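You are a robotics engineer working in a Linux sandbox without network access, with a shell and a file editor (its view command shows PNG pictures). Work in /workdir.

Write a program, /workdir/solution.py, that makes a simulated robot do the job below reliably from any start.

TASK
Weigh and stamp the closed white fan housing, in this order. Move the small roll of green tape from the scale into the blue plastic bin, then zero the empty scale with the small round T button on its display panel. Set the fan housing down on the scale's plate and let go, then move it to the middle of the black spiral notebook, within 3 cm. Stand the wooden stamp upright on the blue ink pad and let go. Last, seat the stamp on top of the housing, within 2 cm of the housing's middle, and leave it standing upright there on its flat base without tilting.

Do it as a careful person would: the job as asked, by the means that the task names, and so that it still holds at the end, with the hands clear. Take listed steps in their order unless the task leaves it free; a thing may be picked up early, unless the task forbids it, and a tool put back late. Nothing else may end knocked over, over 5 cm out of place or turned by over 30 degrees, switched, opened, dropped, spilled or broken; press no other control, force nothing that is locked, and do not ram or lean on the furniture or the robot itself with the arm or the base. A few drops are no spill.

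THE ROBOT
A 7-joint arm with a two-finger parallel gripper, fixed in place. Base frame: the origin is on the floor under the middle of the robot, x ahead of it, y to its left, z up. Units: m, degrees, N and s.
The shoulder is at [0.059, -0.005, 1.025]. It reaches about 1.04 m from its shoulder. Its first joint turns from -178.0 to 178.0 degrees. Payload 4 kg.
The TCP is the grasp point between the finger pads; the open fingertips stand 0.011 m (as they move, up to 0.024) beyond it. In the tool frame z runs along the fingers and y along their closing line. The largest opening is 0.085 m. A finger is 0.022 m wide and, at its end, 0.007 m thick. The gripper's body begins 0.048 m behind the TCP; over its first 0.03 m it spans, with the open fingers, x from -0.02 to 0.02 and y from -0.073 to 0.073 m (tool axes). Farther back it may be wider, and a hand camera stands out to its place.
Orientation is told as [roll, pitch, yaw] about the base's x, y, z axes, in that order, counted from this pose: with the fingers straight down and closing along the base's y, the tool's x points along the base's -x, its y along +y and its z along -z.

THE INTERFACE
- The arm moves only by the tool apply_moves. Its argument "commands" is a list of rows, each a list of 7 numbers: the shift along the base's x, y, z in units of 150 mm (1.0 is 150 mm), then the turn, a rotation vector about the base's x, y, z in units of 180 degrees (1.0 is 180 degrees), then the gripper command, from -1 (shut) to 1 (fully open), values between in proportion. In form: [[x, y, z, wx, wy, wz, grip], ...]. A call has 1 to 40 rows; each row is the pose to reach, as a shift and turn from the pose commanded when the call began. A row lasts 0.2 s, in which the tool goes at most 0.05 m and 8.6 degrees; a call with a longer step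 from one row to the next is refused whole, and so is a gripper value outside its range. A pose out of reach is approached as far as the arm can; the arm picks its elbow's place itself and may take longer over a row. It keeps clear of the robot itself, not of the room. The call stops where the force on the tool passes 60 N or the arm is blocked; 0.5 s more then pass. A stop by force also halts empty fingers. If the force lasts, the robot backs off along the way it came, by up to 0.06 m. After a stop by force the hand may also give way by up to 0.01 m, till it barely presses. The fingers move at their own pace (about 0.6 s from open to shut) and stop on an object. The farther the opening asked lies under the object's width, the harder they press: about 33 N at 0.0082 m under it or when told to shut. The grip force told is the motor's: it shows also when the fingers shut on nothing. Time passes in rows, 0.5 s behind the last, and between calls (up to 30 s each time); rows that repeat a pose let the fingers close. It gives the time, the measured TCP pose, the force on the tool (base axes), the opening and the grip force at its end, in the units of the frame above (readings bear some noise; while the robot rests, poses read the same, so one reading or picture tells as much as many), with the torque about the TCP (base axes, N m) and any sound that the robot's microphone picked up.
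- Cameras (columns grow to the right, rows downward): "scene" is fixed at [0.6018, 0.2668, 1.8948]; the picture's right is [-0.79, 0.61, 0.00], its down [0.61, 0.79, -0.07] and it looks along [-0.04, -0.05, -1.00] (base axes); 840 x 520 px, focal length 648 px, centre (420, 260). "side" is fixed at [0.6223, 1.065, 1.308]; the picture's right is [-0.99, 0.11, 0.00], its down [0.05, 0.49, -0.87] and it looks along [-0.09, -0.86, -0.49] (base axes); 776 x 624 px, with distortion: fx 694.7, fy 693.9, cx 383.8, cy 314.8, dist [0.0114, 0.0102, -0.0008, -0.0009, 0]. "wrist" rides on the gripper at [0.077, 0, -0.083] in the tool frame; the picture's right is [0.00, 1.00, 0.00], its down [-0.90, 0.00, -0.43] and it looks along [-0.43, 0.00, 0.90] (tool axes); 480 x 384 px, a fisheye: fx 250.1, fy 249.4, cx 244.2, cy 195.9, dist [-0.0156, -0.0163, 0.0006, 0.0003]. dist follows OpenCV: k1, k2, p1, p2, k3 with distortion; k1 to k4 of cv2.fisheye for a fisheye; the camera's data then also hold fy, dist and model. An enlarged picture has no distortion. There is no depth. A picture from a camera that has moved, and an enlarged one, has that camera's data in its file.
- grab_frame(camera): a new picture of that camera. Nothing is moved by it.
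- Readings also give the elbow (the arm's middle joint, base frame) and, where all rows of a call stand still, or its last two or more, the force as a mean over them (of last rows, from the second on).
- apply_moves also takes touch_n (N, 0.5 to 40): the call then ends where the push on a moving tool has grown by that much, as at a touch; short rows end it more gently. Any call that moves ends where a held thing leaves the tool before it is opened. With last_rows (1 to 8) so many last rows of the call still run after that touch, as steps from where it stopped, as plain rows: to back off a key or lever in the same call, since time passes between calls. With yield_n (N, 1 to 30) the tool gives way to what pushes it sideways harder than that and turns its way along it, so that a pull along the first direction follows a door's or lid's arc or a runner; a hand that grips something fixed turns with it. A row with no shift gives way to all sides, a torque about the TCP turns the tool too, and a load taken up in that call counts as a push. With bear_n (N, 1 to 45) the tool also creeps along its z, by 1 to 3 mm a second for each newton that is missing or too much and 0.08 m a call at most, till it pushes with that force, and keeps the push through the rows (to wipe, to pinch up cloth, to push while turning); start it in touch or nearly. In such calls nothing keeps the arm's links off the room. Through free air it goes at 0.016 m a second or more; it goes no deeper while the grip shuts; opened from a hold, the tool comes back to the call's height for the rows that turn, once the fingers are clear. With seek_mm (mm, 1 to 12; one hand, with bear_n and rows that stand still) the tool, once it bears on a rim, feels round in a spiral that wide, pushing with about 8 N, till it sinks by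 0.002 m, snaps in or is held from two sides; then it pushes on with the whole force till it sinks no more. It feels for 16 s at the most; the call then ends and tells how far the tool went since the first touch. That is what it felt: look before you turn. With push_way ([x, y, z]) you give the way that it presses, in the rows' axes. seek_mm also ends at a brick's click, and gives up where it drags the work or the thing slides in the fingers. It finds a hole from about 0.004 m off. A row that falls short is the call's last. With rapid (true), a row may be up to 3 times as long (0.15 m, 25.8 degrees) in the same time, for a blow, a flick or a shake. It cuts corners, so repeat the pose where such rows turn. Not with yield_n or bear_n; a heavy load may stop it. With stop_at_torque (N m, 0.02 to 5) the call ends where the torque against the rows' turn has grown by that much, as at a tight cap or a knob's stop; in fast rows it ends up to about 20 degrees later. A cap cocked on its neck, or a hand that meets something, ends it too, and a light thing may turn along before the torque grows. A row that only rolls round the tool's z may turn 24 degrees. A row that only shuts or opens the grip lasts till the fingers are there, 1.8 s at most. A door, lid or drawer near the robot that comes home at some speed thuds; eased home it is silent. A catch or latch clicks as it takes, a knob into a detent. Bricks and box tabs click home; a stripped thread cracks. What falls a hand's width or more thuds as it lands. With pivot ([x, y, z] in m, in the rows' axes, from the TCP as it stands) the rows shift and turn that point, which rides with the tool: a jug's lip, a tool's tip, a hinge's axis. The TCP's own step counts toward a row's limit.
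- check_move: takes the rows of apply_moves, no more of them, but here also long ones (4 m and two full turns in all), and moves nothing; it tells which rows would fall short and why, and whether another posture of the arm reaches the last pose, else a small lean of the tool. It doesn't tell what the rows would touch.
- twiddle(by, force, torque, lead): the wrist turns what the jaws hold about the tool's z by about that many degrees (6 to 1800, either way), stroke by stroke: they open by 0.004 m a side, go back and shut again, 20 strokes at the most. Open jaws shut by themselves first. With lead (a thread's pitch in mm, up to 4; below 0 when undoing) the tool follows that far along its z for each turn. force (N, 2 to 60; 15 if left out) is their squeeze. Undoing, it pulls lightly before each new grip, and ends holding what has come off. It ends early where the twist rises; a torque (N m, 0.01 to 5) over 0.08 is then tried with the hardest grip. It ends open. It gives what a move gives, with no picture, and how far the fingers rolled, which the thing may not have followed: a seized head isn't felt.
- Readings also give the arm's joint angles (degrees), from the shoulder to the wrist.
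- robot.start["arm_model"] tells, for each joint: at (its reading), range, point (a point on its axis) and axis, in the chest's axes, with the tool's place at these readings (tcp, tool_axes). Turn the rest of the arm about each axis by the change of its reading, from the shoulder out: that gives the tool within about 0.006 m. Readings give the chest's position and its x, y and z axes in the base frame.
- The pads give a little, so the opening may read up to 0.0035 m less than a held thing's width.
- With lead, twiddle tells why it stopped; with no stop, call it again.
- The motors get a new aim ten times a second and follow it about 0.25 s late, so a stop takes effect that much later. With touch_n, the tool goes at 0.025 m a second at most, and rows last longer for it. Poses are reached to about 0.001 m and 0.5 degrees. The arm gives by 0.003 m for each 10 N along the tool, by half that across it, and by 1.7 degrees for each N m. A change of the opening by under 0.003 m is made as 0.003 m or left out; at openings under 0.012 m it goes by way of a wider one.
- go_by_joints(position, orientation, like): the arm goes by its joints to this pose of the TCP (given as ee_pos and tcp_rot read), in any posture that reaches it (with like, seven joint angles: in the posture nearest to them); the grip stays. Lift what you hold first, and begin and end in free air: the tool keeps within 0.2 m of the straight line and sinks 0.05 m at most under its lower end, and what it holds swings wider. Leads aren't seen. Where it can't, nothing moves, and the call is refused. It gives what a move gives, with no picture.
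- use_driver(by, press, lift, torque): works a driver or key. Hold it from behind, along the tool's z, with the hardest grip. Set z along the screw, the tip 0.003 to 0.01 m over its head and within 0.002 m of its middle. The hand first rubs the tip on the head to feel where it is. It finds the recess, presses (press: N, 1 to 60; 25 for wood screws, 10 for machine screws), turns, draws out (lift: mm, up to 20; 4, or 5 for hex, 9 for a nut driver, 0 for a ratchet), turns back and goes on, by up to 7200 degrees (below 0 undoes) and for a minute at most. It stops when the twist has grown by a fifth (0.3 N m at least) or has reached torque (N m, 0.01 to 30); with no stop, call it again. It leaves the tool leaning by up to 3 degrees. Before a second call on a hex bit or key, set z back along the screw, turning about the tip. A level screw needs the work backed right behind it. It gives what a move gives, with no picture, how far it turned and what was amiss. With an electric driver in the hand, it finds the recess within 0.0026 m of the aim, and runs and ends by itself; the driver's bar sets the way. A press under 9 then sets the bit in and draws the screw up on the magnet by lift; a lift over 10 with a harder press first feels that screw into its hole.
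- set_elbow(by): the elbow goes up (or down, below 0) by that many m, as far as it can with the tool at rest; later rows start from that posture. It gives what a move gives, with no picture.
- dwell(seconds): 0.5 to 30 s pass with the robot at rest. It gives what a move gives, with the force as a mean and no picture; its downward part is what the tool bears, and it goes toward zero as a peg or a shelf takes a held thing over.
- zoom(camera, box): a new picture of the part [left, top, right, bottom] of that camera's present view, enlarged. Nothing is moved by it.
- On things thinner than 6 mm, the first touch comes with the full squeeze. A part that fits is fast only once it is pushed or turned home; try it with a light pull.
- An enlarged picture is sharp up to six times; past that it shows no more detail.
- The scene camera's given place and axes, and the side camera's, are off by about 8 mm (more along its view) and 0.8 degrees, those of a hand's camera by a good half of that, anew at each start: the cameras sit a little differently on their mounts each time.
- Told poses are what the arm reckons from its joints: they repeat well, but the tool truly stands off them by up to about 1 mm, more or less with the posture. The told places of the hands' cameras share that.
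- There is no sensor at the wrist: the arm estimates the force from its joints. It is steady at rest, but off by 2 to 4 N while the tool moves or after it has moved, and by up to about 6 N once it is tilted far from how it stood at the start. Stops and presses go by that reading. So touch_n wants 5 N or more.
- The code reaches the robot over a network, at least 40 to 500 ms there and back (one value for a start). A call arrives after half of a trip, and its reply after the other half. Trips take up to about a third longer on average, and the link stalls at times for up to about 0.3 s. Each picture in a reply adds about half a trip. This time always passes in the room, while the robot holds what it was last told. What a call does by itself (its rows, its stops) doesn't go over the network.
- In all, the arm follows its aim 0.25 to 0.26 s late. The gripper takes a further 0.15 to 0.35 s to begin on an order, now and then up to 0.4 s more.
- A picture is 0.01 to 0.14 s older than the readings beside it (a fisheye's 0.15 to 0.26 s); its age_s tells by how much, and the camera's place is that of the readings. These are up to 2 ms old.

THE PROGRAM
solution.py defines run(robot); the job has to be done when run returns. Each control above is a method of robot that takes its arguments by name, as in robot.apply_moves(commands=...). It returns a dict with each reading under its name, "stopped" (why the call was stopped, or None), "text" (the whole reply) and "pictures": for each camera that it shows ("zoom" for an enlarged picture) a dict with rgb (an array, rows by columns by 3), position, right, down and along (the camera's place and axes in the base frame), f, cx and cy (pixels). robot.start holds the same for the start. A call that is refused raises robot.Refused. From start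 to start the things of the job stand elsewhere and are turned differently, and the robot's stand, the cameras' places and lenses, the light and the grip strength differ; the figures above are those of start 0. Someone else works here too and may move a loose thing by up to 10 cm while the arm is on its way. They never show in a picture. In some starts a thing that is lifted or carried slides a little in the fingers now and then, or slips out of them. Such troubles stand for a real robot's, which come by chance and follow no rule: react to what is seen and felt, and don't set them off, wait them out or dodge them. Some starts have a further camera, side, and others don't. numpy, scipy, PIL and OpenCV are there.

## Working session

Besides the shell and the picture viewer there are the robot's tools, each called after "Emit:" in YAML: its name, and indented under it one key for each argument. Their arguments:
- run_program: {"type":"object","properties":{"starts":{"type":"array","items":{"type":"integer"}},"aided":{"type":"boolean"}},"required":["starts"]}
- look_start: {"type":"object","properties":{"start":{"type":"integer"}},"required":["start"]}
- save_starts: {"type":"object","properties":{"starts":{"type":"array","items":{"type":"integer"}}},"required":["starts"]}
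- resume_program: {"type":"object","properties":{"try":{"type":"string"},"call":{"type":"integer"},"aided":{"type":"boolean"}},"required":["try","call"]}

Start 0 reads:
t: 0.0
ee_pos: [0.4756, -0.2313, 1.0432]
tcp_rot: [0.0, 0.0, 0.1]
contact_force: [0.0, 0.0, 0.0]
moment: [0.0, 0.0, 0.0]
width: 0.0853
gripper_force: 0.0
joint angles: [-7.6, 25.1, 34.4, 78.2, -14.1, 80.9, -138.3]
elbow: [0.24, -0.0302, 1.404]
chest position: [-0.0, 0.0001, 1.0249]
chest axes: [[1.0, -0.0002, 0.0], [0.0002, 1.0, 0.0], [0.0, 0.0, 1.0]]
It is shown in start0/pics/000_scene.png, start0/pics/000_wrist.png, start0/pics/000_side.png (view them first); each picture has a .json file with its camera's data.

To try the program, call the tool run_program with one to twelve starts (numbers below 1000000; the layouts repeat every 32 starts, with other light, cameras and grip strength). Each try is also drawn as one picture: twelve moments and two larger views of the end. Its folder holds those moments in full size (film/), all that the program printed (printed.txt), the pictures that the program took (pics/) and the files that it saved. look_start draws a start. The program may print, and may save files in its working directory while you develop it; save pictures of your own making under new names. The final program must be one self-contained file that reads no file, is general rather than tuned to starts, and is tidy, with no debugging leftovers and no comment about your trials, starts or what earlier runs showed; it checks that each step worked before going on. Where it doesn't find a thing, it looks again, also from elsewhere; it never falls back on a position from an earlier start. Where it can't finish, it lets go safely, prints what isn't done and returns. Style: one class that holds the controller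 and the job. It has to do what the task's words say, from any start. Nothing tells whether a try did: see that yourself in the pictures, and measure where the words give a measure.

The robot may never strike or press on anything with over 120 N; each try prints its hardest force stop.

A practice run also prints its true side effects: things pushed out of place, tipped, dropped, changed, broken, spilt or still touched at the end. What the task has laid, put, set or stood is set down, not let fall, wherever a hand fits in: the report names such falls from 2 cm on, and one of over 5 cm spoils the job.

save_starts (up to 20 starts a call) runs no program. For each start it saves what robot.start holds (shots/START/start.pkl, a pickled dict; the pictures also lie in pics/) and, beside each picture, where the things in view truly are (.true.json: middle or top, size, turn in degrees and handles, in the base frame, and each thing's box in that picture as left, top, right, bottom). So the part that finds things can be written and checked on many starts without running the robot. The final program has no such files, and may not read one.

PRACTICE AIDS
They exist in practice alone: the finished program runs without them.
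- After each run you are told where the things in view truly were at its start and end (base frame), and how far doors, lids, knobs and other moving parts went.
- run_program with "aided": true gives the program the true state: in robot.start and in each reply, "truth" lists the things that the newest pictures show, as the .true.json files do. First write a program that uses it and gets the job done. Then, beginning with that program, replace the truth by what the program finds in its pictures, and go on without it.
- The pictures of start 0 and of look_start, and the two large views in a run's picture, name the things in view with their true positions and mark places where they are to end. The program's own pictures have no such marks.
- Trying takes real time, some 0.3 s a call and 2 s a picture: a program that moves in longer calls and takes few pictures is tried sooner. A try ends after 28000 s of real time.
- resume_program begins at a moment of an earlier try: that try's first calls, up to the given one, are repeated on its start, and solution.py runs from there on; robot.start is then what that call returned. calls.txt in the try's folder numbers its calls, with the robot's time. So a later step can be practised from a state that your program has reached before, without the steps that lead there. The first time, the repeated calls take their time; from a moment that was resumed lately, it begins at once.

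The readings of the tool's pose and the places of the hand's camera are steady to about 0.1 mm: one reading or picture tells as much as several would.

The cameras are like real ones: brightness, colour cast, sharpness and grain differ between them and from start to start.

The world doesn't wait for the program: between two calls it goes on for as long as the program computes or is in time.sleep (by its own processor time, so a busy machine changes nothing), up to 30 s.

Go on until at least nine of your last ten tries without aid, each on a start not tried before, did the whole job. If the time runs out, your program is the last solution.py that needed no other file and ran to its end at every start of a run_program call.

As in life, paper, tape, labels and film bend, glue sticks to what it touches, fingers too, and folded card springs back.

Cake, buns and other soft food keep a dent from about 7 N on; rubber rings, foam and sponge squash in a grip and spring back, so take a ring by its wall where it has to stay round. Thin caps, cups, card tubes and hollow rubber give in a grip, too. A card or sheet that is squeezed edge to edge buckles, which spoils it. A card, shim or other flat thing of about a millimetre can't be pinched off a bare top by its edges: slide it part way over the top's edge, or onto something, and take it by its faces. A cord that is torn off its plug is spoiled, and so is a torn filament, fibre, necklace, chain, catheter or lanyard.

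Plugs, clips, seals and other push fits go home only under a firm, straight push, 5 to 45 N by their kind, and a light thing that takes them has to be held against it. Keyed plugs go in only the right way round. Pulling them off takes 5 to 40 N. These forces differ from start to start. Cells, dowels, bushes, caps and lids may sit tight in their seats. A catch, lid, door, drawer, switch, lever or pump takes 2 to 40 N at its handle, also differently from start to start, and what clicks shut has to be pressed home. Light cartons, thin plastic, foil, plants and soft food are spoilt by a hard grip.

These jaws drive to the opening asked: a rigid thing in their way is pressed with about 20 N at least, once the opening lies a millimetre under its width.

```bash
cd /workdir && ls -laR . | head -50 && cat start0/pics/*.json; nproc; python3 -c "import cv2, scipy, numpy; print(cv2.__version__, scipy.__version__, numpy.__version__)"; pip list 2>/dev/null
```

```text
.:
total 16
drwxr-xr-x  4 agent agent 4096 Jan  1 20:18 .
drwxr-xr-x 22 root  root  4096 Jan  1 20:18 ..
drwxr-xr-x  2 agent agent 4096 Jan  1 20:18 pics
drwxr-xr-x  3 agent agent 4096 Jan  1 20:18 start0

./pics:
total 8
drwxr-xr-x 2 agent agent 4096 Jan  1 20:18 .
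drwxr-xr-x 4 agent agent 4096 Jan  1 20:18 ..

./start0:
total 12
drwxr-xr-x 3 agent agent 4096 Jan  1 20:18 .
drwxr-xr-x 4 agent agent 4096 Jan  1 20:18 ..
drwxr-xr-x 2 agent agent 4096 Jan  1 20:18 pics

./start0/pics:
total 1436
drwxr-xr-x 2 agent agent   4096 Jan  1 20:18 .
drwxr-xr-x 3 agent agent   4096 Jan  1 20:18 ..
-rw-r--r-- 1 agent agent    195 Jan  1  1970 000_scene.json
-rw-r--r-- 1 agent agent 552798 Jan  1  1970 000_scene.png
-rw-r--r-- 1 agent agent    274 Jan  1  1970 000_side.json
-rw-r--r-- 1 agent agent 635712 Jan  1  1970 000_side.png
-rw-r--r-- 1 agent agent    270 Jan  1  1970 000_wrist.json
-rw-r--r-- 1 agent agent 257557 Jan  1  1970 000_wrist.png
{"position": [0.6018, 0.2668, 1.8948], "right": [-0.7937, 0.6083, 0.0], "down": [0.607, 0.792, -0.066], "along": [-0.0401, -0.0524, -0.9978], "f": 647.6, "cx": 420.0, "cy": 260.0, "age_s": 0.035}{"position": [0.6223, 1.065, 1.308], "right": [-0.9943, 0.1063, 0.0], "down": [0.0525, 0.491, -0.8696], "along": [-0.0925, -0.8646, -0.4938], "f": 694.7, "cx": 383.8, "cy": 314.8, "fy": 693.9, "dist": [0.0114, 0.0102, -0.0008, -0.0009, 0], "model": "radial", "age_s": 0.028}{"position": [0.4, -0.2313, 1.1269], "right": [-0.0022, 1.0, 0.0012], "down": [0.9025, 0.0015, 0.4307], "along": [0.4307, 0.0021, -0.9025], "f": 250.1, "cx": 244.2, "cy": 195.9, "fy": 249.4, "dist": [-0.0156, -0.0163, 0.0006, 0.0003], "model": "fisheye", "age_s": 0.214}2
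4.12.0 1.16.1 2.3.5
```

View /workdir/start0/pics/000_scene.png

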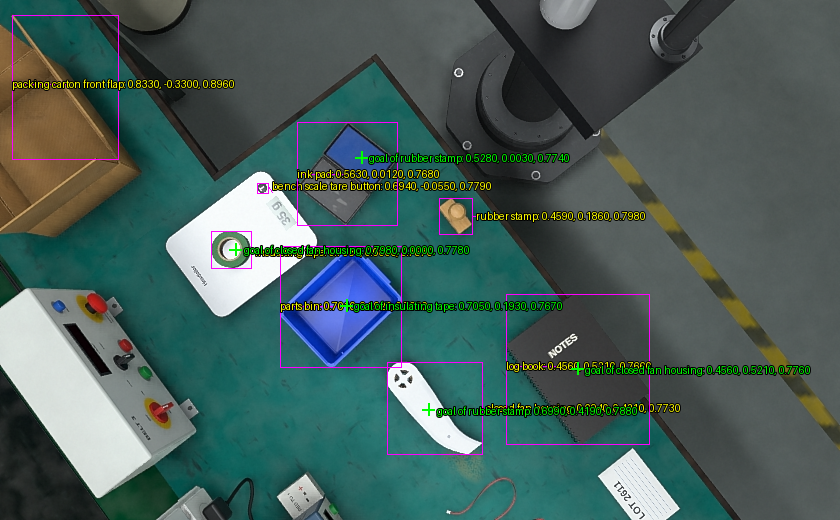

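View /workdir/start0/pics/000_wrist.png

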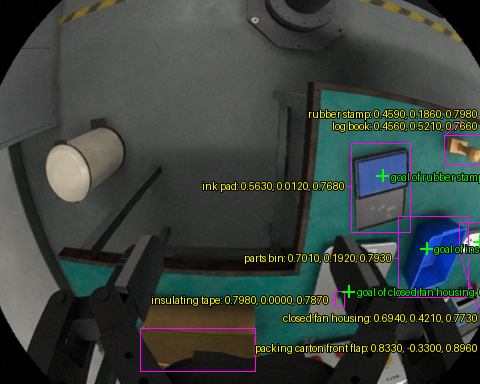

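View /workdir/start0/pics/000_side.png

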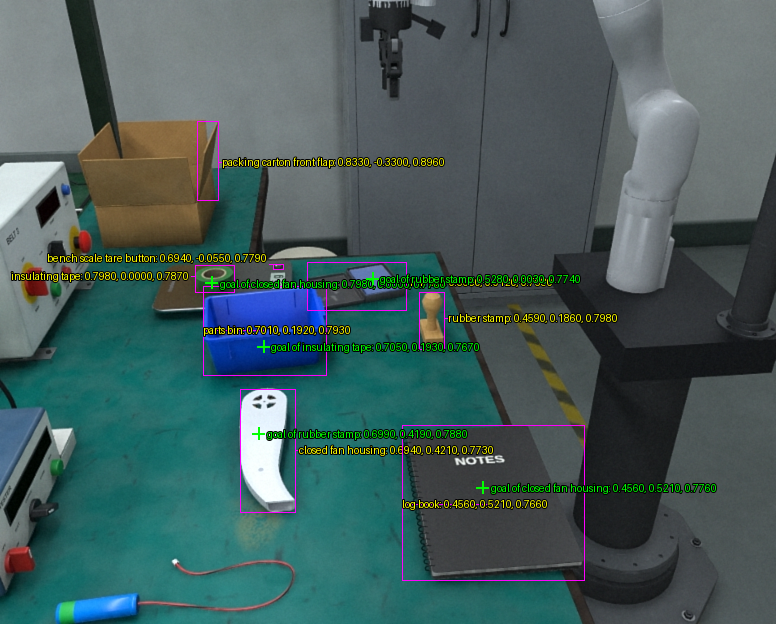

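Emit:
save_starts:
  starts: [0,1,2,3,4,5,6,7,8,9,10,11,12,13,14,15,16,17,18,19]

```text
shots/0: start.pkl, pics/000_scene.true.json, pics/000_wrist.true.json, pics/000_side.true.json
shots/1: start.pkl, pics/000_scene.true.json, pics/000_wrist.true.json, pics/000_side.true.json
shots/2: start.pkl, pics/000_scene.true.json, pics/000_wrist.true.json, pics/000_side.true.json
shots/3: start.pkl, pics/000_scene.true.json, pics/000_wrist.true.json, pics/000_side.true.json
shots/4: start.pkl, pics/000_scene.true.json, pics/000_wrist.true.json, pics/000_side.true.json
shots/5: start.pkl, pics/000_scene.true.json, pics/000_wrist.true.json, pics/000_side.true.json
shots/6: start.pkl, pics/000_scene.true.json, pics/000_wrist.true.json, pics/000_side.true.json
shots/7: start.pkl, pics/000_scene.true.json, pics/000_wrist.true.json, pics/000_side.true.json
shots/8: start.pkl, pics/000_scene.true.json, pics/000_wrist.true.json, pics/000_side.true.json
shots/9: start.pkl, pics/000_scene.true.json, pics/000_wrist.true.json, pics/000_side.true.json
shots/10: start.pkl, pics/000_scene.true.json, pics/000_wrist.true.json, pics/000_side.true.json
shots/11: start.pkl, pics/000_scene.true.json, pics/000_wrist.true.json, pics/000_side.true.json
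shots/12: start.pkl, pics/000_scene.true.json, pics/000_wrist.true.json, pics/000_side.true.json
shots/13: start.pkl, pics/000_scene.true.json, pics/000_wrist.true.json, pics/000_side.true.json
shots/14: start.pkl, pics/000_scene.true.json, pics/000_wrist.true.json, pics/000_side.true.json
shots/15: start.pkl, pics/000_scene.true.json, pics/000_wrist.true.json, pics/000_side.true.json
shots/16: start.pkl, pics/000_scene.true.json, pics/000_wrist.true.json, pics/000_side.true.json
shots/17: start.pkl, pics/000_scene.true.json, pics/000_wrist.true.json, pics/000_side.true.json
shots/18: start.pkl, pics/000_scene.true.json, pics/000_wrist.true.json, pics/000_side.true.json
shots/19: start.pkl, pics/000_scene.true.json, pics/000_wrist.true.json, pics/000_side.true.json
```

```bash
cd /workdir && ls -R shots | head -40; python3 -c "
import pickle,pprint
d=pickle.load(open('shots/0/start.pkl','rb'))
for k,v in d.items():
    if k!='pictures': print(k, ':', v)
for k,v in d['pictures'].items(): print(k,{a:(b if a!='rgb' else b.shape) for a,b in v.items()})
"; cat shots/0/pics/*scene.true.json
```

```text
shots:
0
1
10
11
12
13
14
15
16
17
18
19
2
3
4
5
6
7
8
9

shots/0:
pics
start.pkl

shots/0/pics:
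000_scene.json
000_scene.png
000_scene.true.json
000_side.json
000_side.png
000_side.true.json
000_wrist.json
000_wrist.png
000_wrist.true.json

shots/1:
pics
start.pkl
stopped : None
text : t: 0.0
ee_pos: [0.4756, -0.2313, 1.0432]
tcp_rot: [0.0, 0.0, 0.1]
contact_force: [0.0, 0.0, 0.0]
moment: [0.0, 0.0, 0.0]
width: 0.0853
gripper_force: 0.0
joint angles: [-7.6, 25.1, 34.4, 78.2, -14.1, 80.9, -138.3]
elbow: [0.24, -0.0302, 1.404]
chest position: [-0.0, 0.0001, 1.0249]
chest axes: [[1.0, -0.0002, 0.0], [0.0002, 1.0, 0.0], [0.0, 0.0, 1.0]]
t : 0.0
ee_pos : [0.4756, -0.2313, 1.0432]
tcp_rot : [0.0, 0.0, 0.1]
contact_force : [0.0, 0.0, 0.0]
moment : [0.0, 0.0, 0.0]
width : 0.0853
gripper_force : 0.0
joint angles : [-7.6, 25.1, 34.4, 78.2, -14.1, 80.9, -138.3]
elbow : [0.24, -0.0302, 1.404]
chest position : [-0.0, 0.0001, 1.0249]
chest axes : [[1.0, -0.0002, 0.0], [0.0002, 1.0, 0.0], [0.0, 0.0, 1.0]]
arm_model : {'at': [-7.56, 25.14, 34.37, 78.24, -14.05, 80.91, -138.27], 'range': [[-175.0, 175.0], [-126.0, 126.0], [-175.0, 175.0], [2.0, 145.0], [-175.0, 175.0], [-117.0, 117.0], [-175.0, 175.0]], 'point': [[0.06, 0.0, -0.1284], [0.0593, -0.0053, 0.0], [0.147, -0.0234, 0.1905], [0.2395, -0.0304, 0.3794], [0.3974, -0.1622, 0.3448], [0.4757, -0.2315, 0.3279], [0.4757, -0.2313, 0.1605]], 'axis': [[0.0, 0.0, 1.0], [0.1316, 0.9913, 0.0], [-0.4211, 0.0559, -0.9053], [0.6152, 0.751, -0.2398], [-0.7383, 0.6555, 0.1588], [0.6639, 0.7478, 0.0], [0.0006, -0.0005, 1.0]], 'slides': [False, False, False, False, False, False, False], 'tcp': [0.4756, -0.2313, 0.0184], 'tool_axes': [[-1.0, -0.0022, 0.0006], [-0.0022, 1.0, 0.0005], [-0.0006, 0.0005, -1.0]]}
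scene {'position': array([0.6018, 0.2668, 1.8948]), 'right': array([-0.7937,  0.6083,  0.    ]), 'down': array([ 0.607,  0.792, -0.066]), 'along': array([-0.0401, -0.0524, -0.9978]), 'f': 647.6, 'cx': 420.0, 'cy': 260.0, 'age_s': 0.035, 'rgb': (520, 840, 3)}
wrist {'position': array([ 0.4   , -0.2313,  1.1269]), 'right': array([-0.0022,  1.    ,  0.0012]), 'down': array([0.9025, 0.0015, 0.4307]), 'along': array([ 0.4307,  0.0021, -0.9025]), 'f': 250.1, 'cx': 244.2, 'cy': 195.9, 'fy': 249.4, 'dist': array([-0.0156, -0.0163,  0.0006,  0.0003]), 'model': 'fisheye', 'age_s': 0.214, 'rgb': (384, 480, 3)}
side {'position': array([0.6223, 1.065 , 1.308 ]), 'right': array([-0.9943,  0.1063,  0.    ]), 'down': array([ 0.0525,  0.491 , -0.8696]), 'along': array([-0.0925, -0.8646, -0.4938]), 'f': 694.7, 'cx': 383.8, 'cy': 314.8, 'fy': 693.9, 'dist': array([ 0.0114,  0.0102, -0.0008, -0.0009,  0.    ]), 'model': 'radial', 'age_s': 0.028, 'rgb': (624, 776, 3)}
{"time_s": 0.0, "things": [{"name": "insulating tape", "centre": [0.798, 0.0, 0.787], "size": [0.062, 0.062, 0.019], "yaw": -90.0, "tilt": 0, "foot_top_z": [0.778, 0.797], "box": [211, 231, 251, 268]}, {"name": "parts bin", "centre": [0.701, 0.192, 0.793], "size": [0.122, 0.166, 0.066], "yaw": 96.0, "tilt": 0, "foot_top_z": [0.76, 0.826], "box": [280, 246, 401, 367]}, {"name": "bench scale tare button", "centre": [0.694, -0.055, 0.779], "handles": [[0.694, -0.055, 0.781]], "moves": "slides", "axis": [0.0, 0.0, -1.0], "now": -0.0, "shut_open": [0.0, 0.002], "box": [257, 183, 268, 193]}, {"name": "closed fan housing", "centre": [0.694, 0.421, 0.773], "size": [0.195, 0.067, 0.025], "yaw": -90.0, "tilt": 0, "foot_top_z": [0.76, 0.785], "box": [387, 362, 482, 454]}, {"name": "bench scale pan", "top": [0.798, 0.0, 0.778], "size": [0.146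, 0.14], "yaw": -90.0}, {"name": "log book", "centre": [0.456, 0.521, 0.766], "size": [0.155, 0.21, 0.013], "yaw": 179.0, "tilt": 0, "foot_top_z": [0.76, 0.773], "box": [506, 294, 649, 444]}, {"name": "rubber stamp", "centre": [0.459, 0.186, 0.798], "size": [0.058, 0.03, 0.077], "yaw": -90.0, "tilt": 0, "foot_top_z": [0.76, 0.837], "box": [439, 198, 472, 234]}, {"name": "ink pad", "top": [0.528, 0.003, 0.774], "size": [0.096, 0.058], "yaw": -76.0}, {"name": "ink pad", "centre": [0.563, 0.012, 0.768], "size": [0.11, 0.144, 0.016], "yaw": -76.0, "tilt": 0, "foot_top_z": [0.76, 0.776], "box": [297, 122, 397, 225]}, {"name": "packing carton front flap", "centre": [0.833, -0.33, 0.896], "handles": [[0.822, -0.33, 0.935]], "moves": "turns", "axis": [0.0, -1.0, 0.0], "pivot": [0.845, -0.33, 0.85], "now": 105.0, "shut_open": [0.0, 130.0], "box": [12, 15, 118, 159]}]}
```

Emit:
save_starts:
  starts: [20,21,22,23,24,25,26,27,28,29,30,31,32,33,34,35,36,37,38,39]

```text
shots/20: start.pkl, pics/000_scene.true.json, pics/000_wrist.true.json, pics/000_side.true.json
shots/21: start.pkl, pics/000_scene.true.json, pics/000_wrist.true.json, pics/000_side.true.json
shots/22: start.pkl, pics/000_scene.true.json, pics/000_wrist.true.json, pics/000_side.true.json
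shots/23: start.pkl, pics/000_scene.true.json, pics/000_wrist.true.json, pics/000_side.true.json
shots/24: start.pkl, pics/000_scene.true.json, pics/000_wrist.true.json, pics/000_side.true.json
shots/25: start.pkl, pics/000_scene.true.json, pics/000_wrist.true.json, pics/000_side.true.json
shots/26: start.pkl, pics/000_scene.true.json, pics/000_wrist.true.json, pics/000_side.true.json
shots/27: start.pkl, pics/000_scene.true.json, pics/000_wrist.true.json, pics/000_side.true.json
shots/28: start.pkl, pics/000_scene.true.json, pics/000_wrist.true.json, pics/000_side.true.json
shots/29: start.pkl, pics/000_scene.true.json, pics/000_wrist.true.json, pics/000_side.true.json
shots/30: start.pkl, pics/000_scene.true.json, pics/000_wrist.true.json, pics/000_side.true.json
shots/31: start.pkl, pics/000_scene.true.json, pics/000_wrist.true.json, pics/000_side.true.json
shots/32: start.pkl, pics/000_scene.true.json, pics/000_wrist.true.json, pics/000_side.true.json
shots/33: start.pkl, pics/000_scene.true.json, pics/000_wrist.true.json, pics/000_side.true.json
shots/34: start.pkl, pics/000_scene.true.json, pics/000_wrist.true.json, pics/000_side.true.json
shots/35: start.pkl, pics/000_scene.true.json, pics/000_wrist.true.json, pics/000_side.true.json
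shots/36: start.pkl, pics/000_scene.true.json, pics/000_wrist.true.json, pics/000_side.true.json
shots/37: start.pkl, pics/000_scene.true.json, pics/000_wrist.true.json, pics/000_side.true.json
shots/38: start.pkl, pics/000_scene.true.json, pics/000_wrist.true.json, pics/000_side.true.json
shots/39: start.pkl, pics/000_scene.true.json, pics/000_wrist.true.json, pics/000_side.true.json
```

```bash
cd /workdir && mkdir -p dev && cat > dev/sheet.py <<'E'
import pickle,sys,cv2,numpy as np
cam=sys.argv[1]; out=sys.argv[2]; ss=[int(a) for a in sys.argv[3:]]
ims=[]
for s in ss:
    d=pickle.load(open(f'shots/{s}/start.pkl','rb'))
    if cam not in d['pictures']: continue
    im=d['pictures'][cam]['rgb'][:,:,::-1].copy()
    im=cv2.resize(im,(660,int(660*im.shape[0]/im.shape[1])),interpolation=cv2.INTER_AREA)
    cv2.putText(im,str(s),(5,25),0,0.9,(0,255,255),2)
    ims.append(im)
H=max(i.shape[0] for i in ims)
ims=[np.pad(i,((0,H-i.shape[0]),(0,0),(0,0))) for i in ims]
while len(ims)%3: ims.append(np.zeros_like(ims[0]))
cv2.imwrite(out,np.vstack([np.hstack(ims[i:i+3]) for i in range(0,len(ims),3)]))
E
python3 dev/sheet.py scene dev/s1.png 0 1 2 3 4 5 6 7 8; python3 dev/sheet.py scene dev/s2.png 9 10 11 12 13 14 15 16 17
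cat > dev/tab.py <<'E'
import pickle,json,glob,numpy as np,os
for s in sorted(int(x) for x in os.listdir('shots')):
    d=pickle.load(open(f'shots/{s}/start.pkl','rb'))
    T={}
    for f in glob.glob(f'shots/{s}/pics/*.true.json'):
        for t in json.load(open(f))['things']:
            T[t['name']+('_top' if 'top' in t else '')]=t
    sc=d['pictures']['scene']
    print(s,'ee',d['ee_pos'],d['tcp_rot'],'chest',d['chest position'],list(d['pictures']),sc['position'],sc['rgb'].shape,sc['f'],sc.get('model'),d['pictures']['wrist']['rgb'].shape,d['pictures']['wrist']['f'],d['pictures']['wrist'].get('model'))
    print('    ',' | '.join(f"{k[-10:]} {t.get('centre',t.get('top'))} {t.get('yaw','')}" for k,t in T.items() if 'carton' not in k))
E
python3 dev/tab.py
```

```text
0 ee [0.4756, -0.2313, 1.0432] [0.0, 0.0, 0.1] chest [-0.0, 0.0001, 1.0249] ['scene', 'wrist', 'side'] [0.6018 0.2668 1.8948] (520, 840, 3) 647.6 None (384, 480, 3) 250.1 fisheye
     ating tape [0.798, 0.0, 0.787] -90.0 | parts bin [0.701, 0.192, 0.793] 96.0 | are button [0.694, -0.055, 0.779]  | an housing [0.694, 0.421, 0.773] -90.0 | le pan_top [0.798, 0.0, 0.778] -90.0 | log book [0.456, 0.521, 0.766] 179.0 | bber stamp [0.459, 0.186, 0.798] -90.0 | nk pad_top [0.528, 0.003, 0.774] -76.0 | ink pad [0.563, 0.012, 0.768] -76.0
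1 ee [0.3562, 0.2904, 1.1059] [0.0, 0.0, 0.0] chest [0.0001, -0.0001, 1.0248] ['scene', 'wrist', 'side'] [0.6103 0.4933 1.8601] (520, 840, 3) 627.9 None (384, 480, 3) 250.1 fisheye
     ating tape [0.748, 0.0, 0.787] -90.0 | parts bin [0.629, 0.225, 0.793] 88.0 | are button [0.644, -0.055, 0.779]  | an housing [0.688, 0.407, 0.773] -90.0 | le pan_top [0.748, 0.0, 0.778] -90.0 | log book [0.449, 0.497, 0.766] -113.0 | bber stamp [0.432, 0.15, 0.798] -90.0 | nk pad_top [0.504, -0.034, 0.774] 99.0
2 ee [0.3572, 0.1171, 1.1472] [0.0, 0.0, 0.1] chest [0.0, 0.0, 1.0248] ['scene', 'wrist', 'side'] [0.2789 0.6608 1.8145] (520, 840, 3) 696.2 None (384, 480, 3) 250.1 fisheye
     ating tape [0.529, 0.458, 0.787] -45.0 | parts bin [0.405, 0.646, 0.793] 61.0 | are button [0.494, 0.346, 0.779]  | an housing [0.142, 0.707, 0.773] -45.0 | le pan_top [0.529, 0.458, 0.778] -45.0 | log book [0.012, 0.527, 0.766] 36.0 | bber stamp [0.209, 0.428, 0.798] -45.0 | nk pad_top [0.255, 0.213, 0.774] -38.0 | ink pad [0.277, 0.242, 0.768] -38.0
3 ee [0.3731, 0.0516, 1.1414] [0.0, 0.0, 0.0] chest [0.0001, -0.0001, 1.0249] ['scene', 'wrist', 'side'] [0.9354 0.2795 1.8495] (520, 840, 3) 696.3 None (384, 480, 3) 250.1 fisheye
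     ating tape [0.748, 0.0, 0.787] -90.0 | parts bin [0.564, 0.222, 0.793] -1.0 | are button [0.644, -0.055, 0.779]  | an housing [0.535, 0.666, 0.773] -90.0 | le pan_top [0.748, 0.0, 0.778] -90.0 | log book [0.404, 0.421, 0.766] 2.0 | bber stamp [0.669, 0.345, 0.798] -90.0 | nk pad_top [0.4, -0.107, 0.774] 11.0 | ink pad [0.393, -0.071, 0.768] 11.0
4 ee [0.4545, 0.0763, 1.0568] [0.2, 0.0, 0.1] chest [-0.0001, -0.0, 1.025] ['scene', 'wrist', 'side'] [0.5339 0.5724 1.7959] (520, 840, 3) 587.5 None (384, 480, 3) 250.1 fisheye
     ating tape [0.698, 0.0, 0.787] -90.0 | parts bin [0.68, 0.261, 0.793] 166.0 | are button [0.594, -0.055, 0.779]  | an housing [0.721, 0.477, 0.773] -90.0 | le pan_top [0.698, 0.0, 0.778] -90.0 | log book [0.386, 0.454, 0.766] 68.0 | bber stamp [0.536, 0.096, 0.798] -90.0 | nk pad_top [0.385, 0.098, 0.774] 172.0 | ink pad [0.38, 0.062, 0.768] 172.0 | ench scale [0.68, 0.0, 0.769] -90.0
5 ee [0.4603, 0.0046, 1.0696] [0.0, -0.1, 0.0] chest [-0.0001, -0.0, 1.0249] ['scene', 'wrist', 'side'] [0.3175 0.6485 2.2202] (520, 840, 3) 714.3 None (384, 480, 3) 250.1 fisheye
     ating tape [0.698, 0.0, 0.787] -90.0 | parts bin [0.595, 0.3, 0.793] -56.0 | are button [0.594, -0.055, 0.779]  | an housing [0.432, 0.327, 0.773] -90.0 | le pan_top [0.698, 0.0, 0.778] -90.0 | log book [0.398, 0.544, 0.766] 75.0 | bber stamp [0.324, 0.147, 0.798] -90.0 | nk pad_top [0.468, -0.046, 0.774] 6.0 | ink pad [0.464, -0.01, 0.768] 6.0 | ench scale [0.68, 0.0, 0.769] -90.0 | fan wheel [0.437, 0.258, 0.772] 
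6 ee [0.3363, 0.3304, 1.0847] [0.1, 0.0, -0.1] chest [-0.0, -0.0, 1.025] ['scene', 'wrist', 'side'] [0.4857 0.5595 1.8539] (520, 840, 3) 448.2 None (384, 480, 3) 250.1 fisheye
     ating tape [0.748, 0.0, 0.787] -90.0 | parts bin [0.812, 0.197, 0.793] -1.0 | are button [0.644, -0.055, 0.779]  | an housing [0.629, 0.405, 0.773] -90.0 | le pan_top [0.748, 0.0, 0.778] -90.0 | log book [0.431, 0.584, 0.766] 99.0 | bber stamp [0.419, 0.153, 0.798] -90.0 | nk pad_top [0.475, -0.095, 0.774] 40.0 | fan wheel [0.634, 0.336, 0.772] 
7 ee [0.3622, 0.1018, 1.1463] [0.0, 0.0, 0.1] chest [0.0002, 0.0001, 1.0247] ['scene', 'wrist', 'side'] [0.4342 0.3736 1.8422] (520, 840, 3) 697.1 None (384, 480, 3) 250.1 fisheye
     ating tape [0.529, 0.458, 0.787] -45.0 | parts bin [0.373, 0.69, 0.793] 43.0 | are button [0.494, 0.346, 0.779]  | an housing [0.163, 0.68, 0.773] -45.0 | le pan_top [0.529, 0.458, 0.778] -45.0 | log book [0.011, 0.527, 0.766] -119.0 | bber stamp [0.32, 0.465, 0.798] -45.0 | nk pad_top [0.339, 0.229, 0.774] 167.0 | ink pad [0.331, 0.194, 0.768] 167.0
8 ee [0.4599, 0.0009, 1.0384] [0.0, -0.1, 0.0] chest [0.0, 0.0001, 1.0247] ['scene', 'wrist', 'side'] [0.6249 0.2511 1.8709] (520, 840, 3) 714.3 None (384, 480, 3) 250.1 fisheye
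     ating tape [0.698, -0.05, 0.787] -90.0 | parts bin [0.71, 0.184, 0.793] -110.0 | are button [0.594, -0.105, 0.779]  | an housing [0.649, 0.388, 0.773] -90.0 | le pan_top [0.698, -0.05, 0.778] -90.0 | log book [0.382, 0.476, 0.766] -103.0 | bber stamp [0.471, 0.291, 0.798] -90.0 | nk pad_top [0.331, 0.145, 0.774] -58.0 | ink pad [0.362, 0.164, 0.768] -58.0 | ench scale [0.68, -0.05, 0.769] -90.0
9 ee [0.2077, 0.4099, 1.0523] [0.0, 0.0, 0.0] chest [0.0002, -0.0, 1.0249] ['scene', 'wrist', 'side'] [0.4731 0.0971 1.8528] (520, 840, 3) 591.6 None (384, 480, 3) 250.1 fisheye
     ating tape [0.748, 0.05, 0.787] -90.0 | parts bin [0.79, 0.308, 0.793] 99.0 | are button [0.644, -0.005, 0.779]  | an housing [0.615, 0.518, 0.773] -90.0 | le pan_top [0.748, 0.05, 0.778] -90.0 | log book [0.438, 0.631, 0.766] -92.0 | bber stamp [0.618, 0.201, 0.798] -90.0 | nk pad_top [0.522, 0.118, 0.774] 58.0
10 ee [0.1759, 0.4249, 1.0746] [-0.1, 0.1, -0.1] chest [0.0001, -0.0001, 1.0247] ['scene', 'wrist', 'side'] [0.6267 0.131  1.8642] (520, 840, 3) 491.7 None (384, 480, 3) 250.1 fisheye
     ating tape [0.698, 0.0, 0.787] -90.0 | parts bin [0.753, 0.235, 0.793] 178.0 | are button [0.594, -0.055, 0.779]  | an housing [0.63, 0.474, 0.773] -90.0 | le pan_top [0.698, 0.0, 0.778] -90.0 | log book [0.394, 0.446, 0.766] -156.0 | bber stamp [0.305, 0.162, 0.798] -90.0 | nk pad_top [0.472, 0.22, 0.774] -91.0
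11 ee [0.1254, 0.4253, 1.0598] [0.0, 0.0, 0.0] chest [-0.0, -0.0, 1.0248] ['scene', 'wrist', 'side'] [0.2569 0.6189 1.877 ] (520, 840, 3) 714.3 None (384, 480, 3) 250.1 fisheye
     ating tape [0.529, 0.529, 0.787] -45.0 | parts bin [0.347, 0.642, 0.793] 13.0 | are button [0.494, 0.416, 0.779]  | an housing [0.157, 0.781, 0.773] -45.0 | le pan_top [0.529, 0.529, 0.778] -45.0 | log book [-0.008, 0.658, 0.766] 16.0 | bber stamp [0.164, 0.393, 0.798] -45.0 | nk pad_top [0.375, 0.245, 0.774] 74.0 | ink pad [0.34, 0.255, 0.768] 74.0 | fan wheel [0.21, 0.736, 0.772] 
12 ee [0.4289, 0.1655, 1.06] [0.0, 0.0, 0.0] chest [-0.0, -0.0001, 1.0248] ['scene', 'wrist', 'side'] [0.1228 0.4151 1.8577] (520, 840, 3) 588.8 None (384, 480, 3) 250.1 fisheye
     ating tape [0.564, 0.494, 0.787] -45.0 | parts bin [0.386, 0.745, 0.793] -44.0 | are button [0.529, 0.381, 0.779]  | an housing [0.204, 0.663, 0.773] -45.0 | le pan_top [0.564, 0.494, 0.778] -45.0 | log book [0.034, 0.583, 0.766] -13.0 | bber stamp [0.229, 0.496, 0.798] -45.0 | nk pad_top [0.413, 0.271, 0.774] 2.0 | ink pad [0.411, 0.307, 0.768] 2.0 | ench scale [0.551, 0.481, 0.769] -45.0
13 ee [0.0981, 0.3629, 1.1315] [-0.1, 0.0, 0.0] chest [0.0, -0.0001, 1.025] ['scene', 'wrist', 'side'] [0.3905 0.6499 1.8072] (520, 840, 3) 595.0 None (384, 480, 3) 250.1 fisheye
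     ating tape [0.494, 0.564, 0.787] -45.0 | parts bin [0.386, 0.751, 0.793] 42.0 | are button [0.459, 0.452, 0.779]  | an housing [0.207, 0.645, 0.773] -45.0 | le pan_top [0.494, 0.564, 0.778] -45.0 | log book [0.014, 0.595, 0.766] -57.0 | bber stamp [0.313, 0.651, 0.798] -45.0 | nk pad_top [0.273, 0.36, 0.774] 36.0 | ink pad [0.252, 0.389, 0.768] 36.0
14 ee [0.3084, 0.356, 1.0401] [0.0, 0.0, 0.0] chest [-0.0001, -0.0, 1.0247] ['scene', 'wrist', 'side'] [-0.1099  0.717   1.8025] (520, 840, 3) 591.9 None (384, 480, 3) 250.1 fisheye
     ating tape [0.529, 0.529, 0.787] -45.0 | parts bin [0.309, 0.647, 0.793] 73.0 | are button [0.494, 0.416, 0.779]  | an housing [0.129, 0.799, 0.773] -45.0 | le pan_top [0.529, 0.529, 0.778] -45.0 | log book [0.03, 0.62, 0.766] -123.0 | bber stamp [0.229, 0.376, 0.798] -45.0 | nk pad_top [0.345, 0.25, 0.774] 60.0 | ink pad [0.313, 0.268, 0.768] 60.0 | ench scale [0.516, 0.516, 0.769] -45.0
15 ee [0.1907, 0.3245, 1.1114] [0.0, 0.0, 0.0] chest [-0.0001, 0.0001, 1.0248] ['scene', 'wrist', 'side'] [0.3672 0.2988 1.8442] (520, 840, 3) 516.6 None (384, 480, 3) 250.1 fisheye
     ating tape [0.67, 0.317, 0.787] -45.0 | parts bin [0.426, 0.476, 0.793] -133.0 | are button [0.636, 0.205, 0.779]  | an housing [0.36, 0.726, 0.773] -45.0 | le pan_top [0.67, 0.317, 0.778] -45.0 | log book [0.157, 0.52, 0.766] -135.0 | bber stamp [0.531, 0.222, 0.798] -45.0 | nk pad_top [0.348, 0.284, 0.774] 2.0 | ink pad [0.347, 0.32, 0.768] 2.0
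16 ee [0.4429, 0.1103, 1.0652] [0.0, -0.1, -0.1] chest [-0.0, 0.0001, 1.0248] ['scene', 'wrist', 'side'] [0.6391 0.1511 1.8671] (520, 840, 3) 551.0 None (384, 480, 3) 250.1 fisheye
     ating tape [0.748, 0.0, 0.787] -90.0 | parts bin [0.65, 0.233, 0.793] 173.0 | are button [0.644, -0.055, 0.779]  | an housing [0.675, 0.464, 0.773] -90.0 | le pan_top [0.748, 0.0, 0.778] -90.0 | log book [0.46, 0.555, 0.766] -10.0 | bber stamp [0.517, 0.234, 0.798] -90.0 | nk pad_top [0.456, -0.069, 0.774] -25.0 | ink pad [0.472, -0.036, 0.768] -25.0 | ench scale [0.73, 0.0, 0.769] -90.0
17 ee [0.428, 0.1688, 1.064] [0.0, 0.0, -0.1] chest [0.0, 0.0, 1.0249] ['scene', 'wrist', 'side'] [0.5214 0.0548 1.8987] (520, 840, 3) 488.0 None (384, 480, 3) 250.1 fisheye
     ating tape [0.748, 0.0, 0.787] -90.0 | parts bin [0.669, 0.216, 0.793] -114.0 | are button [0.644, -0.055, 0.779]  | an housing [0.711, 0.418, 0.773] -90.0 | le pan_top [0.748, 0.0, 0.778] -90.0 | log book [0.421, 0.483, 0.766] 20.0 | bber stamp [0.356, 0.038, 0.798] -90.0 | nk pad_top [0.441, -0.03, 0.774] 178.0 | ink pad [0.44, -0.066, 0.768] 178.0 | fan wheel [0.716, 0.349, 0.772] 
18 ee [0.1717, 0.4264, 1.0575] [0.0, 0.0, 0.0] chest [0.0001, -0.0001, 1.0247] ['scene', 'wrist', 'side'] [0.4228 0.4565 1.8183] (520, 840, 3) 646.2 None (384, 480, 3) 250.1 fisheye
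     ating tape [0.493, 0.494, 0.787] -45.0 | parts bin [0.471, 0.716, 0.793] -39.0 | are button [0.459, 0.381, 0.779]  | an housing [0.179, 0.809, 0.773] -45.0 | le pan_top [0.493, 0.494, 0.778] -45.0 | log book [0.002, 0.528, 0.766] 34.0 | bber stamp [0.254, 0.458, 0.798] -45.0 | nk pad_top [0.171, 0.328, 0.774] -82.0 | ink pad [0.207, 0.333, 0.768] -82.0 | ench scale [0.481, 0.481, 0.769] -45.0 | fan wheel [0.232, 0.764, 0.772] 
19 ee [0.2819, 0.2497, 1.123] [0.1, -0.1, 0.1] chest [-0.0, -0.0001, 1.0247] ['scene', 'wrist', 'side'] [0.293  0.6666 1.8293] (520, 840, 3) 714.3 None (384, 480, 3) 250.1 fisheye
     ating tape [0.529, 0.529, 0.787] -45.0 | parts bin [0.371, 0.643, 0.793] 40.0 | are button [0.494, 0.417, 0.779]  | an housing [0.178, 0.78, 0.773] -45.0 | le pan_top [0.529, 0.529, 0.778] -45.0 | log book [0.018, 0.573, 0.766] 31.0 | bber stamp [0.208, 0.623, 0.798] -45.0 | nk pad_top [0.231, 0.47, 0.774] -105.0 | ink pad [0.265, 0.461, 0.768] -105.0
20 ee [0.3688, 0.0746, 1.1429] [0.0, 0.0, 0.1] chest [-0.0001, -0.0001, 1.0247] ['scene', 'wrist', 'side'] [0.0418 0.5674 1.816 ] (520, 840, 3) 485.7 None (384, 480, 3) 250.1 fisheye
     ating tape [0.564, 0.494, 0.787] -45.0 | parts bin [0.511, 0.722, 0.793] 104.0 | are button [0.529, 0.381, 0.779]  | an housing [0.33, 0.58, 0.773] -45.0 | le pan_top [0.564, 0.494, 0.778] -45.0 | log book [0.063, 0.557, 0.766] 133.0 | bber stamp [0.2, 0.49, 0.798] -45.0 | nk pad_top [0.263, 0.359, 0.774] -60.0
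21 ee [0.4244, 0.1769, 1.0805] [0.0, 0.0, 0.1] chest [-0.0001, -0.0002, 1.0247] ['scene', 'wrist', 'side'] [ 0.6673 -0.0193  1.8617] (520, 840, 3) 589.8 None (384, 480, 3) 250.1 fisheye
     ating tape [0.698, -0.05, 0.787] -90.0 | parts bin [0.53, 0.192, 0.793] -38.0 | are button [0.594, -0.105, 0.779]  | an housing [0.677, 0.369, 0.773] -90.0 | le pan_top [0.698, -0.05, 0.778] -90.0 | log book [0.402, 0.471, 0.766] -8.0 | bber stamp [0.329, -0.033, 0.798] -90.0 | nk pad_top [0.352, 0.082, 0.774] -2.0 | ink pad [0.353, 0.118, 0.768] -2.0 | fan wheel [0.682, 0.3, 0.772] 
22 ee [0.0737, 0.369, 1.1128] [0.0, 0.0, 0.1] chest [-0.0001, -0.0, 1.0248] ['scene', 'wrist', 'side'] [-0.0831  0.532   1.8346] (520, 840, 3) 508.1 None (384, 480, 3) 250.1 fisheye
     ating tape [0.564, 0.494, 0.787] -45.0 | parts bin [0.343, 0.614, 0.793] -156.0 | are button [0.529, 0.381, 0.779]  | an housing [0.14, 0.739, 0.773] -45.0 | le pan_top [0.564, 0.494, 0.778] -45.0 | log book [0.014, 0.597, 0.766] -150.0 | bber stamp [0.213, 0.426, 0.798] -45.0 | nk pad_top [0.396, 0.33, 0.774] 129.0
23 ee [0.4519, 0.086, 1.0479] [0.0, -0.2, 0.0] chest [0.0, 0.0, 1.0247] ['scene', 'wrist', 'side'] [0.2345 0.4106 1.842 ] (520, 840, 3) 509.1 None (384, 480, 3) 250.1 fisheye
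     ating tape [0.698, 0.05, 0.787] -90.0 | parts bin [0.731, 0.282, 0.793] 83.0 | are button [0.594, -0.005, 0.779]  | an housing [0.611, 0.465, 0.773] -90.0 | le pan_top [0.698, 0.05, 0.778] -90.0 | log book [0.424, 0.58, 0.766] -146.0 | bber stamp [0.399, 0.212, 0.798] -90.0 | nk pad_top [0.413, 0.045, 0.774] -16.0 | ink pad [0.423, 0.08, 0.768] -16.0 | ench scale [0.68, 0.05, 0.769] -90.0 | fan wheel [0.616, 0.396, 0.772] 
24 ee [0.2044, 0.3157, 1.1381] [0.0, 0.0, 0.0] chest [0.0, -0.0, 1.025] ['scene', 'wrist', 'side'] [0.6571 0.4135 1.8635] (520, 840, 3) 714.3 None (384, 480, 3) 250.1 fisheye
     ating tape [0.698, 0.0, 0.787] -90.0 | parts bin [0.756, 0.263, 0.793] -97.0 | are button [0.594, -0.055, 0.779]  | an housing [0.581, 0.287, 0.773] -90.0 | le pan_top [0.698, 0.0, 0.778] -90.0 | log book [0.386, 0.473, 0.766] 148.0 | bber stamp [0.486, 0.287, 0.798] -90.0 | nk pad_top [0.395, -0.097, 0.774] 9.0
25 ee [0.3046, 0.3437, 1.0949] [0.0, 0.1, -0.1] chest [0.0, -0.0002, 1.0247] ['scene', 'wrist', 'side'] [0.5449 0.467  1.8813] (520, 840, 3) 528.8 None (384, 480, 3) 250.1 fisheye
     ating tape [0.698, 0.0, 0.787] -90.0 | parts bin [0.732, 0.241, 0.793] 156.0 | are button [0.594, -0.055, 0.779]  | an housing [0.651, 0.459, 0.773] -90.0 | le pan_top [0.698, 0.0, 0.778] -90.0 | log book [0.416, 0.545, 0.766] -45.0 | bber stamp [0.535, 0.352, 0.798] -90.0 | nk pad_top [0.361, 0.168, 0.774] -144.0 | ink pad [0.382, 0.139, 0.768] -144.0
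26 ee [0.4571, -0.1794, 1.0388] [0.0, -0.1, 0.0] chest [-0.0, 0.0001, 1.0248] ['scene', 'wrist', 'side'] [ 0.5907 -0.0988  1.8269] (520, 840, 3) 652.8 None (384, 480, 3) 250.1 fisheye
     ating tape [0.748, -0.05, 0.787] -90.0 | parts bin [0.847, 0.15, 0.793] 55.0 | are button [0.644, -0.105, 0.779]  | an housing [0.722, 0.384, 0.773] -90.0 | le pan_top [0.748, -0.05, 0.778] -90.0 | log book [0.44, 0.497, 0.766] -14.0 | bber stamp [0.368, 0.092, 0.798] -90.0 | nk pad_top [0.537, 0.116, 0.774] 71.0 | ench scale [0.73, -0.05, 0.769] -90.0 | ink pad [0.503, 0.128, 0.768] 71.0
27 ee [-0.0347, 0.3747, 1.1019] [0.0, 0.0, 0.0] chest [0.0, -0.0, 1.0245] ['scene', 'wrist', 'side'] [0.3331 0.572  1.8382] (520, 840, 3) 654.0 None (384, 480, 3) 250.1 fisheye
     ating tape [0.529, 0.6, 0.787] -45.0 | parts bin [0.378, 0.819, 0.793] 172.0 | are button [0.494, 0.487, 0.779]  | an housing [0.148, 0.825, 0.773] -45.0 | le pan_top [0.529, 0.6, 0.778] -45.0 | log book [0.069, 0.615, 0.766] 121.0 | bber stamp [0.356, 0.536, 0.798] -45.0 | nk pad_top [0.309, 0.375, 0.774] 172.0
28 ee [0.3929, 0.27, 1.1044] [0.0, 0.0, 0.1] chest [0.0, 0.0, 1.0248] ['scene', 'wrist', 'side'] [0.589  0.0238 1.8366] (520, 840, 3) 568.4 None (384, 480, 3) 250.1 fisheye
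     ating tape [0.748, 0.0, 0.787] -90.0 | parts bin [0.746, 0.202, 0.793] -100.0 | are button [0.644, -0.055, 0.779]  | an housing [0.553, 0.344, 0.773] -90.0 | le pan_top [0.748, 0.0, 0.778] -90.0 | log book [0.405, 0.435, 0.766] -179.0 | bber stamp [0.432, 0.206, 0.798] -90.0 | nk pad_top [0.406, -0.047, 0.774] -112.0 | fan wheel [0.558, 0.275, 0.772] 
29 ee [0.2235, 0.3025, 1.1382] [0.0, 0.1, 0.0] chest [0.0, 0.0001, 1.025] ['scene', 'wrist', 'side'] [0.4957 0.2644 1.8457] (520, 840, 3) 517.9 None (384, 480, 3) 250.1 fisheye
     ating tape [0.698, 0.05, 0.787] -90.0 | parts bin [0.808, 0.256, 0.793] -114.0 | are button [0.594, -0.005, 0.779]  | an housing [0.568, 0.327, 0.773] -90.0 | le pan_top [0.698, 0.05, 0.778] -90.0 | log book [0.379, 0.444, 0.766] -7.0 | bber stamp [0.464, 0.241, 0.798] -90.0 | nk pad_top [0.333, 0.099, 0.774] -91.0 | ink pad [0.369, 0.099, 0.768] -91.0
30 ee [0.1835, 0.3284, 1.1089] [-0.1, 0.0, 0.0] chest [-0.0001, -0.0002, 1.0249] ['scene', 'wrist', 'side'] [0.2945 0.7057 1.8509] (520, 840, 3) 652.1 None (384, 480, 3) 250.1 fisheye
     ating tape [0.564, 0.494, 0.787] -45.0 | parts bin [0.331, 0.495, 0.793] 139.0 | are button [0.529, 0.381, 0.779]  | an housing [0.225, 0.807, 0.773] -45.0 | le pan_top [0.564, 0.494, 0.778] -45.0 | log book [0.03, 0.576, 0.766] -57.0 | bber stamp [0.233, 0.284, 0.798] -45.0 | nk pad_top [0.378, 0.207, 0.774] -25.0 | ink pad [0.394, 0.24, 0.768] -25.0
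31 ee [0.4188, 0.1895, 1.1031] [0.0, 0.0, 0.0] chest [0.0001, 0.0002, 1.0247] ['scene', 'wrist', 'side'] [0.5909 0.5985 1.8503] (520, 840, 3) 551.7 None (384, 480, 3) 250.1 fisheye
     ating tape [0.748, 0.0, 0.787] -90.0 | parts bin [0.611, 0.21, 0.793] 86.0 | are button [0.644, -0.055, 0.779]  | an housing [0.686, 0.435, 0.773] -90.0 | le pan_top [0.748, 0.0, 0.778] -90.0 | log book [0.452, 0.566, 0.766] 85.0 | bber stamp [0.453, 0.197, 0.798] -90.0 | nk pad_top [0.494, -0.022, 0.774] 108.0 | ink pad [0.46, -0.033, 0.768] 108.0
32 ee [0.4601, -0.013, 1.0888] [0.0, -0.1, 0.1] chest [-0.0001, 0.0, 1.0248] ['scene', 'wrist', 'side'] [0.4866 0.4127 1.9014] (520, 840, 3) 570.3 None (384, 480, 3) 250.1 fisheye
     ating tape [0.798, 0.0, 0.787] -90.0 | parts bin [0.701, 0.192, 0.793] 96.0 | are button [0.694, -0.055, 0.779]  | an housing [0.694, 0.421, 0.773] -90.0 | le pan_top [0.798, 0.0, 0.778] -90.0 | log book [0.456, 0.521, 0.766] 179.0 | bber stamp [0.459, 0.186, 0.798] -90.0 | nk pad_top [0.528, 0.003, 0.774] -76.0 | ink pad [0.563, 0.012, 0.768] -76.0
33 ee [0.4621, -0.1742, 1.0905] [0.0, 0.0, 0.0] chest [-0.0002, -0.0002, 1.0247] ['scene', 'wrist', 'side'] [0.358  0.2915 1.8581] (520, 840, 3) 551.6 None (384, 480, 3) 250.1 fisheye
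     ating tape [0.748, 0.0, 0.787] -90.0 | parts bin [0.629, 0.225, 0.793] 88.0 | are button [0.644, -0.055, 0.779]  | an housing [0.688, 0.407, 0.773] -90.0 | le pan_top [0.748, 0.0, 0.778] -90.0 | log book [0.449, 0.497, 0.766] -113.0 | bber stamp [0.432, 0.15, 0.798] -90.0 | nk pad_top [0.504, -0.034, 0.774] 99.0 | ink pad [0.468, -0.039, 0.768] 99.0
34 ee [0.2046, 0.412, 1.0629] [0.0, 0.0, 0.0] chest [0.0001, -0.0, 1.0249] ['scene', 'wrist', 'side'] [0.4675 0.5219 1.8089] (520, 840, 3) 610.6 None (384, 480, 3) 250.1 fisheye
     ating tape [0.529, 0.458, 0.787] -45.0 | parts bin [0.404, 0.646, 0.793] 61.0 | are button [0.494, 0.346, 0.779]  | an housing [0.142, 0.707, 0.773] -45.0 | le pan_top [0.529, 0.458, 0.778] -45.0 | log book [0.012, 0.527, 0.766] 36.0 | bber stamp [0.208, 0.428, 0.798] -45.0 | nk pad_top [0.255, 0.213, 0.774] -38.0 | ink pad [0.277, 0.242, 0.768] -38.0 | fan wheel [0.195, 0.662, 0.772]  | ench scale [0.516, 0.446, 0.769] -45.0
35 ee [0.2306, 0.3976, 1.0619] [0.0, 0.0, -0.2] chest [0.0002, -0.0002, 1.0247] ['scene', 'wrist', 'side'] [0.2854 0.2978 1.8873] (520, 840, 3) 714.3 None (384, 480, 3) 250.1 fisheye
     ating tape [0.748, 0.0, 0.787] -90.0 | parts bin [0.564, 0.222, 0.793] -1.0 | are button [0.644, -0.055, 0.779]  | an housing [0.535, 0.666, 0.773] -90.0 | le pan_top [0.748, 0.0, 0.778] -90.0 | log book [0.404, 0.421, 0.766] 2.0 | bber stamp [0.669, 0.345, 0.798] -90.0 | nk pad_top [0.4, -0.107, 0.774] 11.0
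36 ee [0.2538, 0.3533, 1.0863] [0.0, 0.0, 0.0] chest [-0.0001, -0.0, 1.0247] ['scene', 'wrist', 'side'] [0.7126 0.1765 1.8291] (520, 840, 3) 576.0 None (384, 480, 3) 250.1 fisheye
     ating tape [0.698, 0.0, 0.787] -90.0 | parts bin [0.68, 0.261, 0.793] 166.0 | are button [0.594, -0.055, 0.779]  | an housing [0.72, 0.477, 0.773] -90.0 | le pan_top [0.698, 0.0, 0.778] -90.0 | log book [0.386, 0.454, 0.766] 68.0 | bber stamp [0.536, 0.096, 0.798] -90.0 | nk pad_top [0.385, 0.098, 0.774] 172.0 | ink pad [0.38, 0.062, 0.768] 172.0
37 ee [0.1578, 0.3416, 1.0987] [0.0, 0.0, 0.0] chest [-0.0, -0.0, 1.0248] ['scene', 'wrist', 'side'] [0.4704 0.6429 1.856 ] (520, 840, 3) 571.8 None (384, 480, 3) 250.1 fisheye
     ating tape [0.698, 0.0, 0.787] -90.0 | parts bin [0.595, 0.3, 0.793] -56.0 | are button [0.594, -0.055, 0.779]  | an housing [0.432, 0.327, 0.773] -90.0 | le pan_top [0.698, 0.0, 0.778] -90.0 | log book [0.398, 0.544, 0.766] 75.0 | bber stamp [0.324, 0.147, 0.798] -90.0 | nk pad_top [0.468, -0.046, 0.774] 6.0 | fan wheel [0.437, 0.258, 0.772] 
38 ee [0.4597, -0.0282, 1.0425] [-0.2, -0.1, 0.1] chest [0.0, 0.0002, 1.0248] ['scene', 'wrist', 'side'] [0.7892 0.533  1.8239] (520, 840, 3) 686.0 None (384, 480, 3) 250.1 fisheye
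     ating tape [0.748, 0.0, 0.787] -90.0 | parts bin [0.812, 0.197, 0.793] -1.0 | are button [0.644, -0.055, 0.779]  | an housing [0.629, 0.405, 0.773] -90.0 | le pan_top [0.748, 0.0, 0.778] -90.0 | log book [0.431, 0.584, 0.766] 99.0 | bber stamp [0.419, 0.153, 0.798] -90.0 | nk pad_top [0.475, -0.095, 0.774] 40.0 | ink pad [0.452, -0.067, 0.768] 40.0 | ench scale [0.73, 0.0, 0.769] -90.0
39 ee [0.3604, 0.1083, 1.147] [0.0, 0.0, 0.0] chest [-0.0001, 0.0001, 1.0248] ['scene', 'wrist', 'side'] [0.0603 0.597  1.8305] (520, 840, 3) 477.7 None (384, 480, 3) 250.1 fisheye
     ating tape [0.529, 0.458, 0.787] -45.0 | parts bin [0.373, 0.69, 0.793] 43.0 | are button [0.494, 0.346, 0.779]  | an housing [0.163, 0.68, 0.773] -45.0 | le pan_top [0.529, 0.458, 0.778] -45.0 | log book [0.011, 0.527, 0.766] -119.0 | bber stamp [0.32, 0.465, 0.798] -45.0 | nk pad_top [0.339, 0.229, 0.774] 167.0 | ink pad [0.331, 0.194, 0.768] 167.0
```

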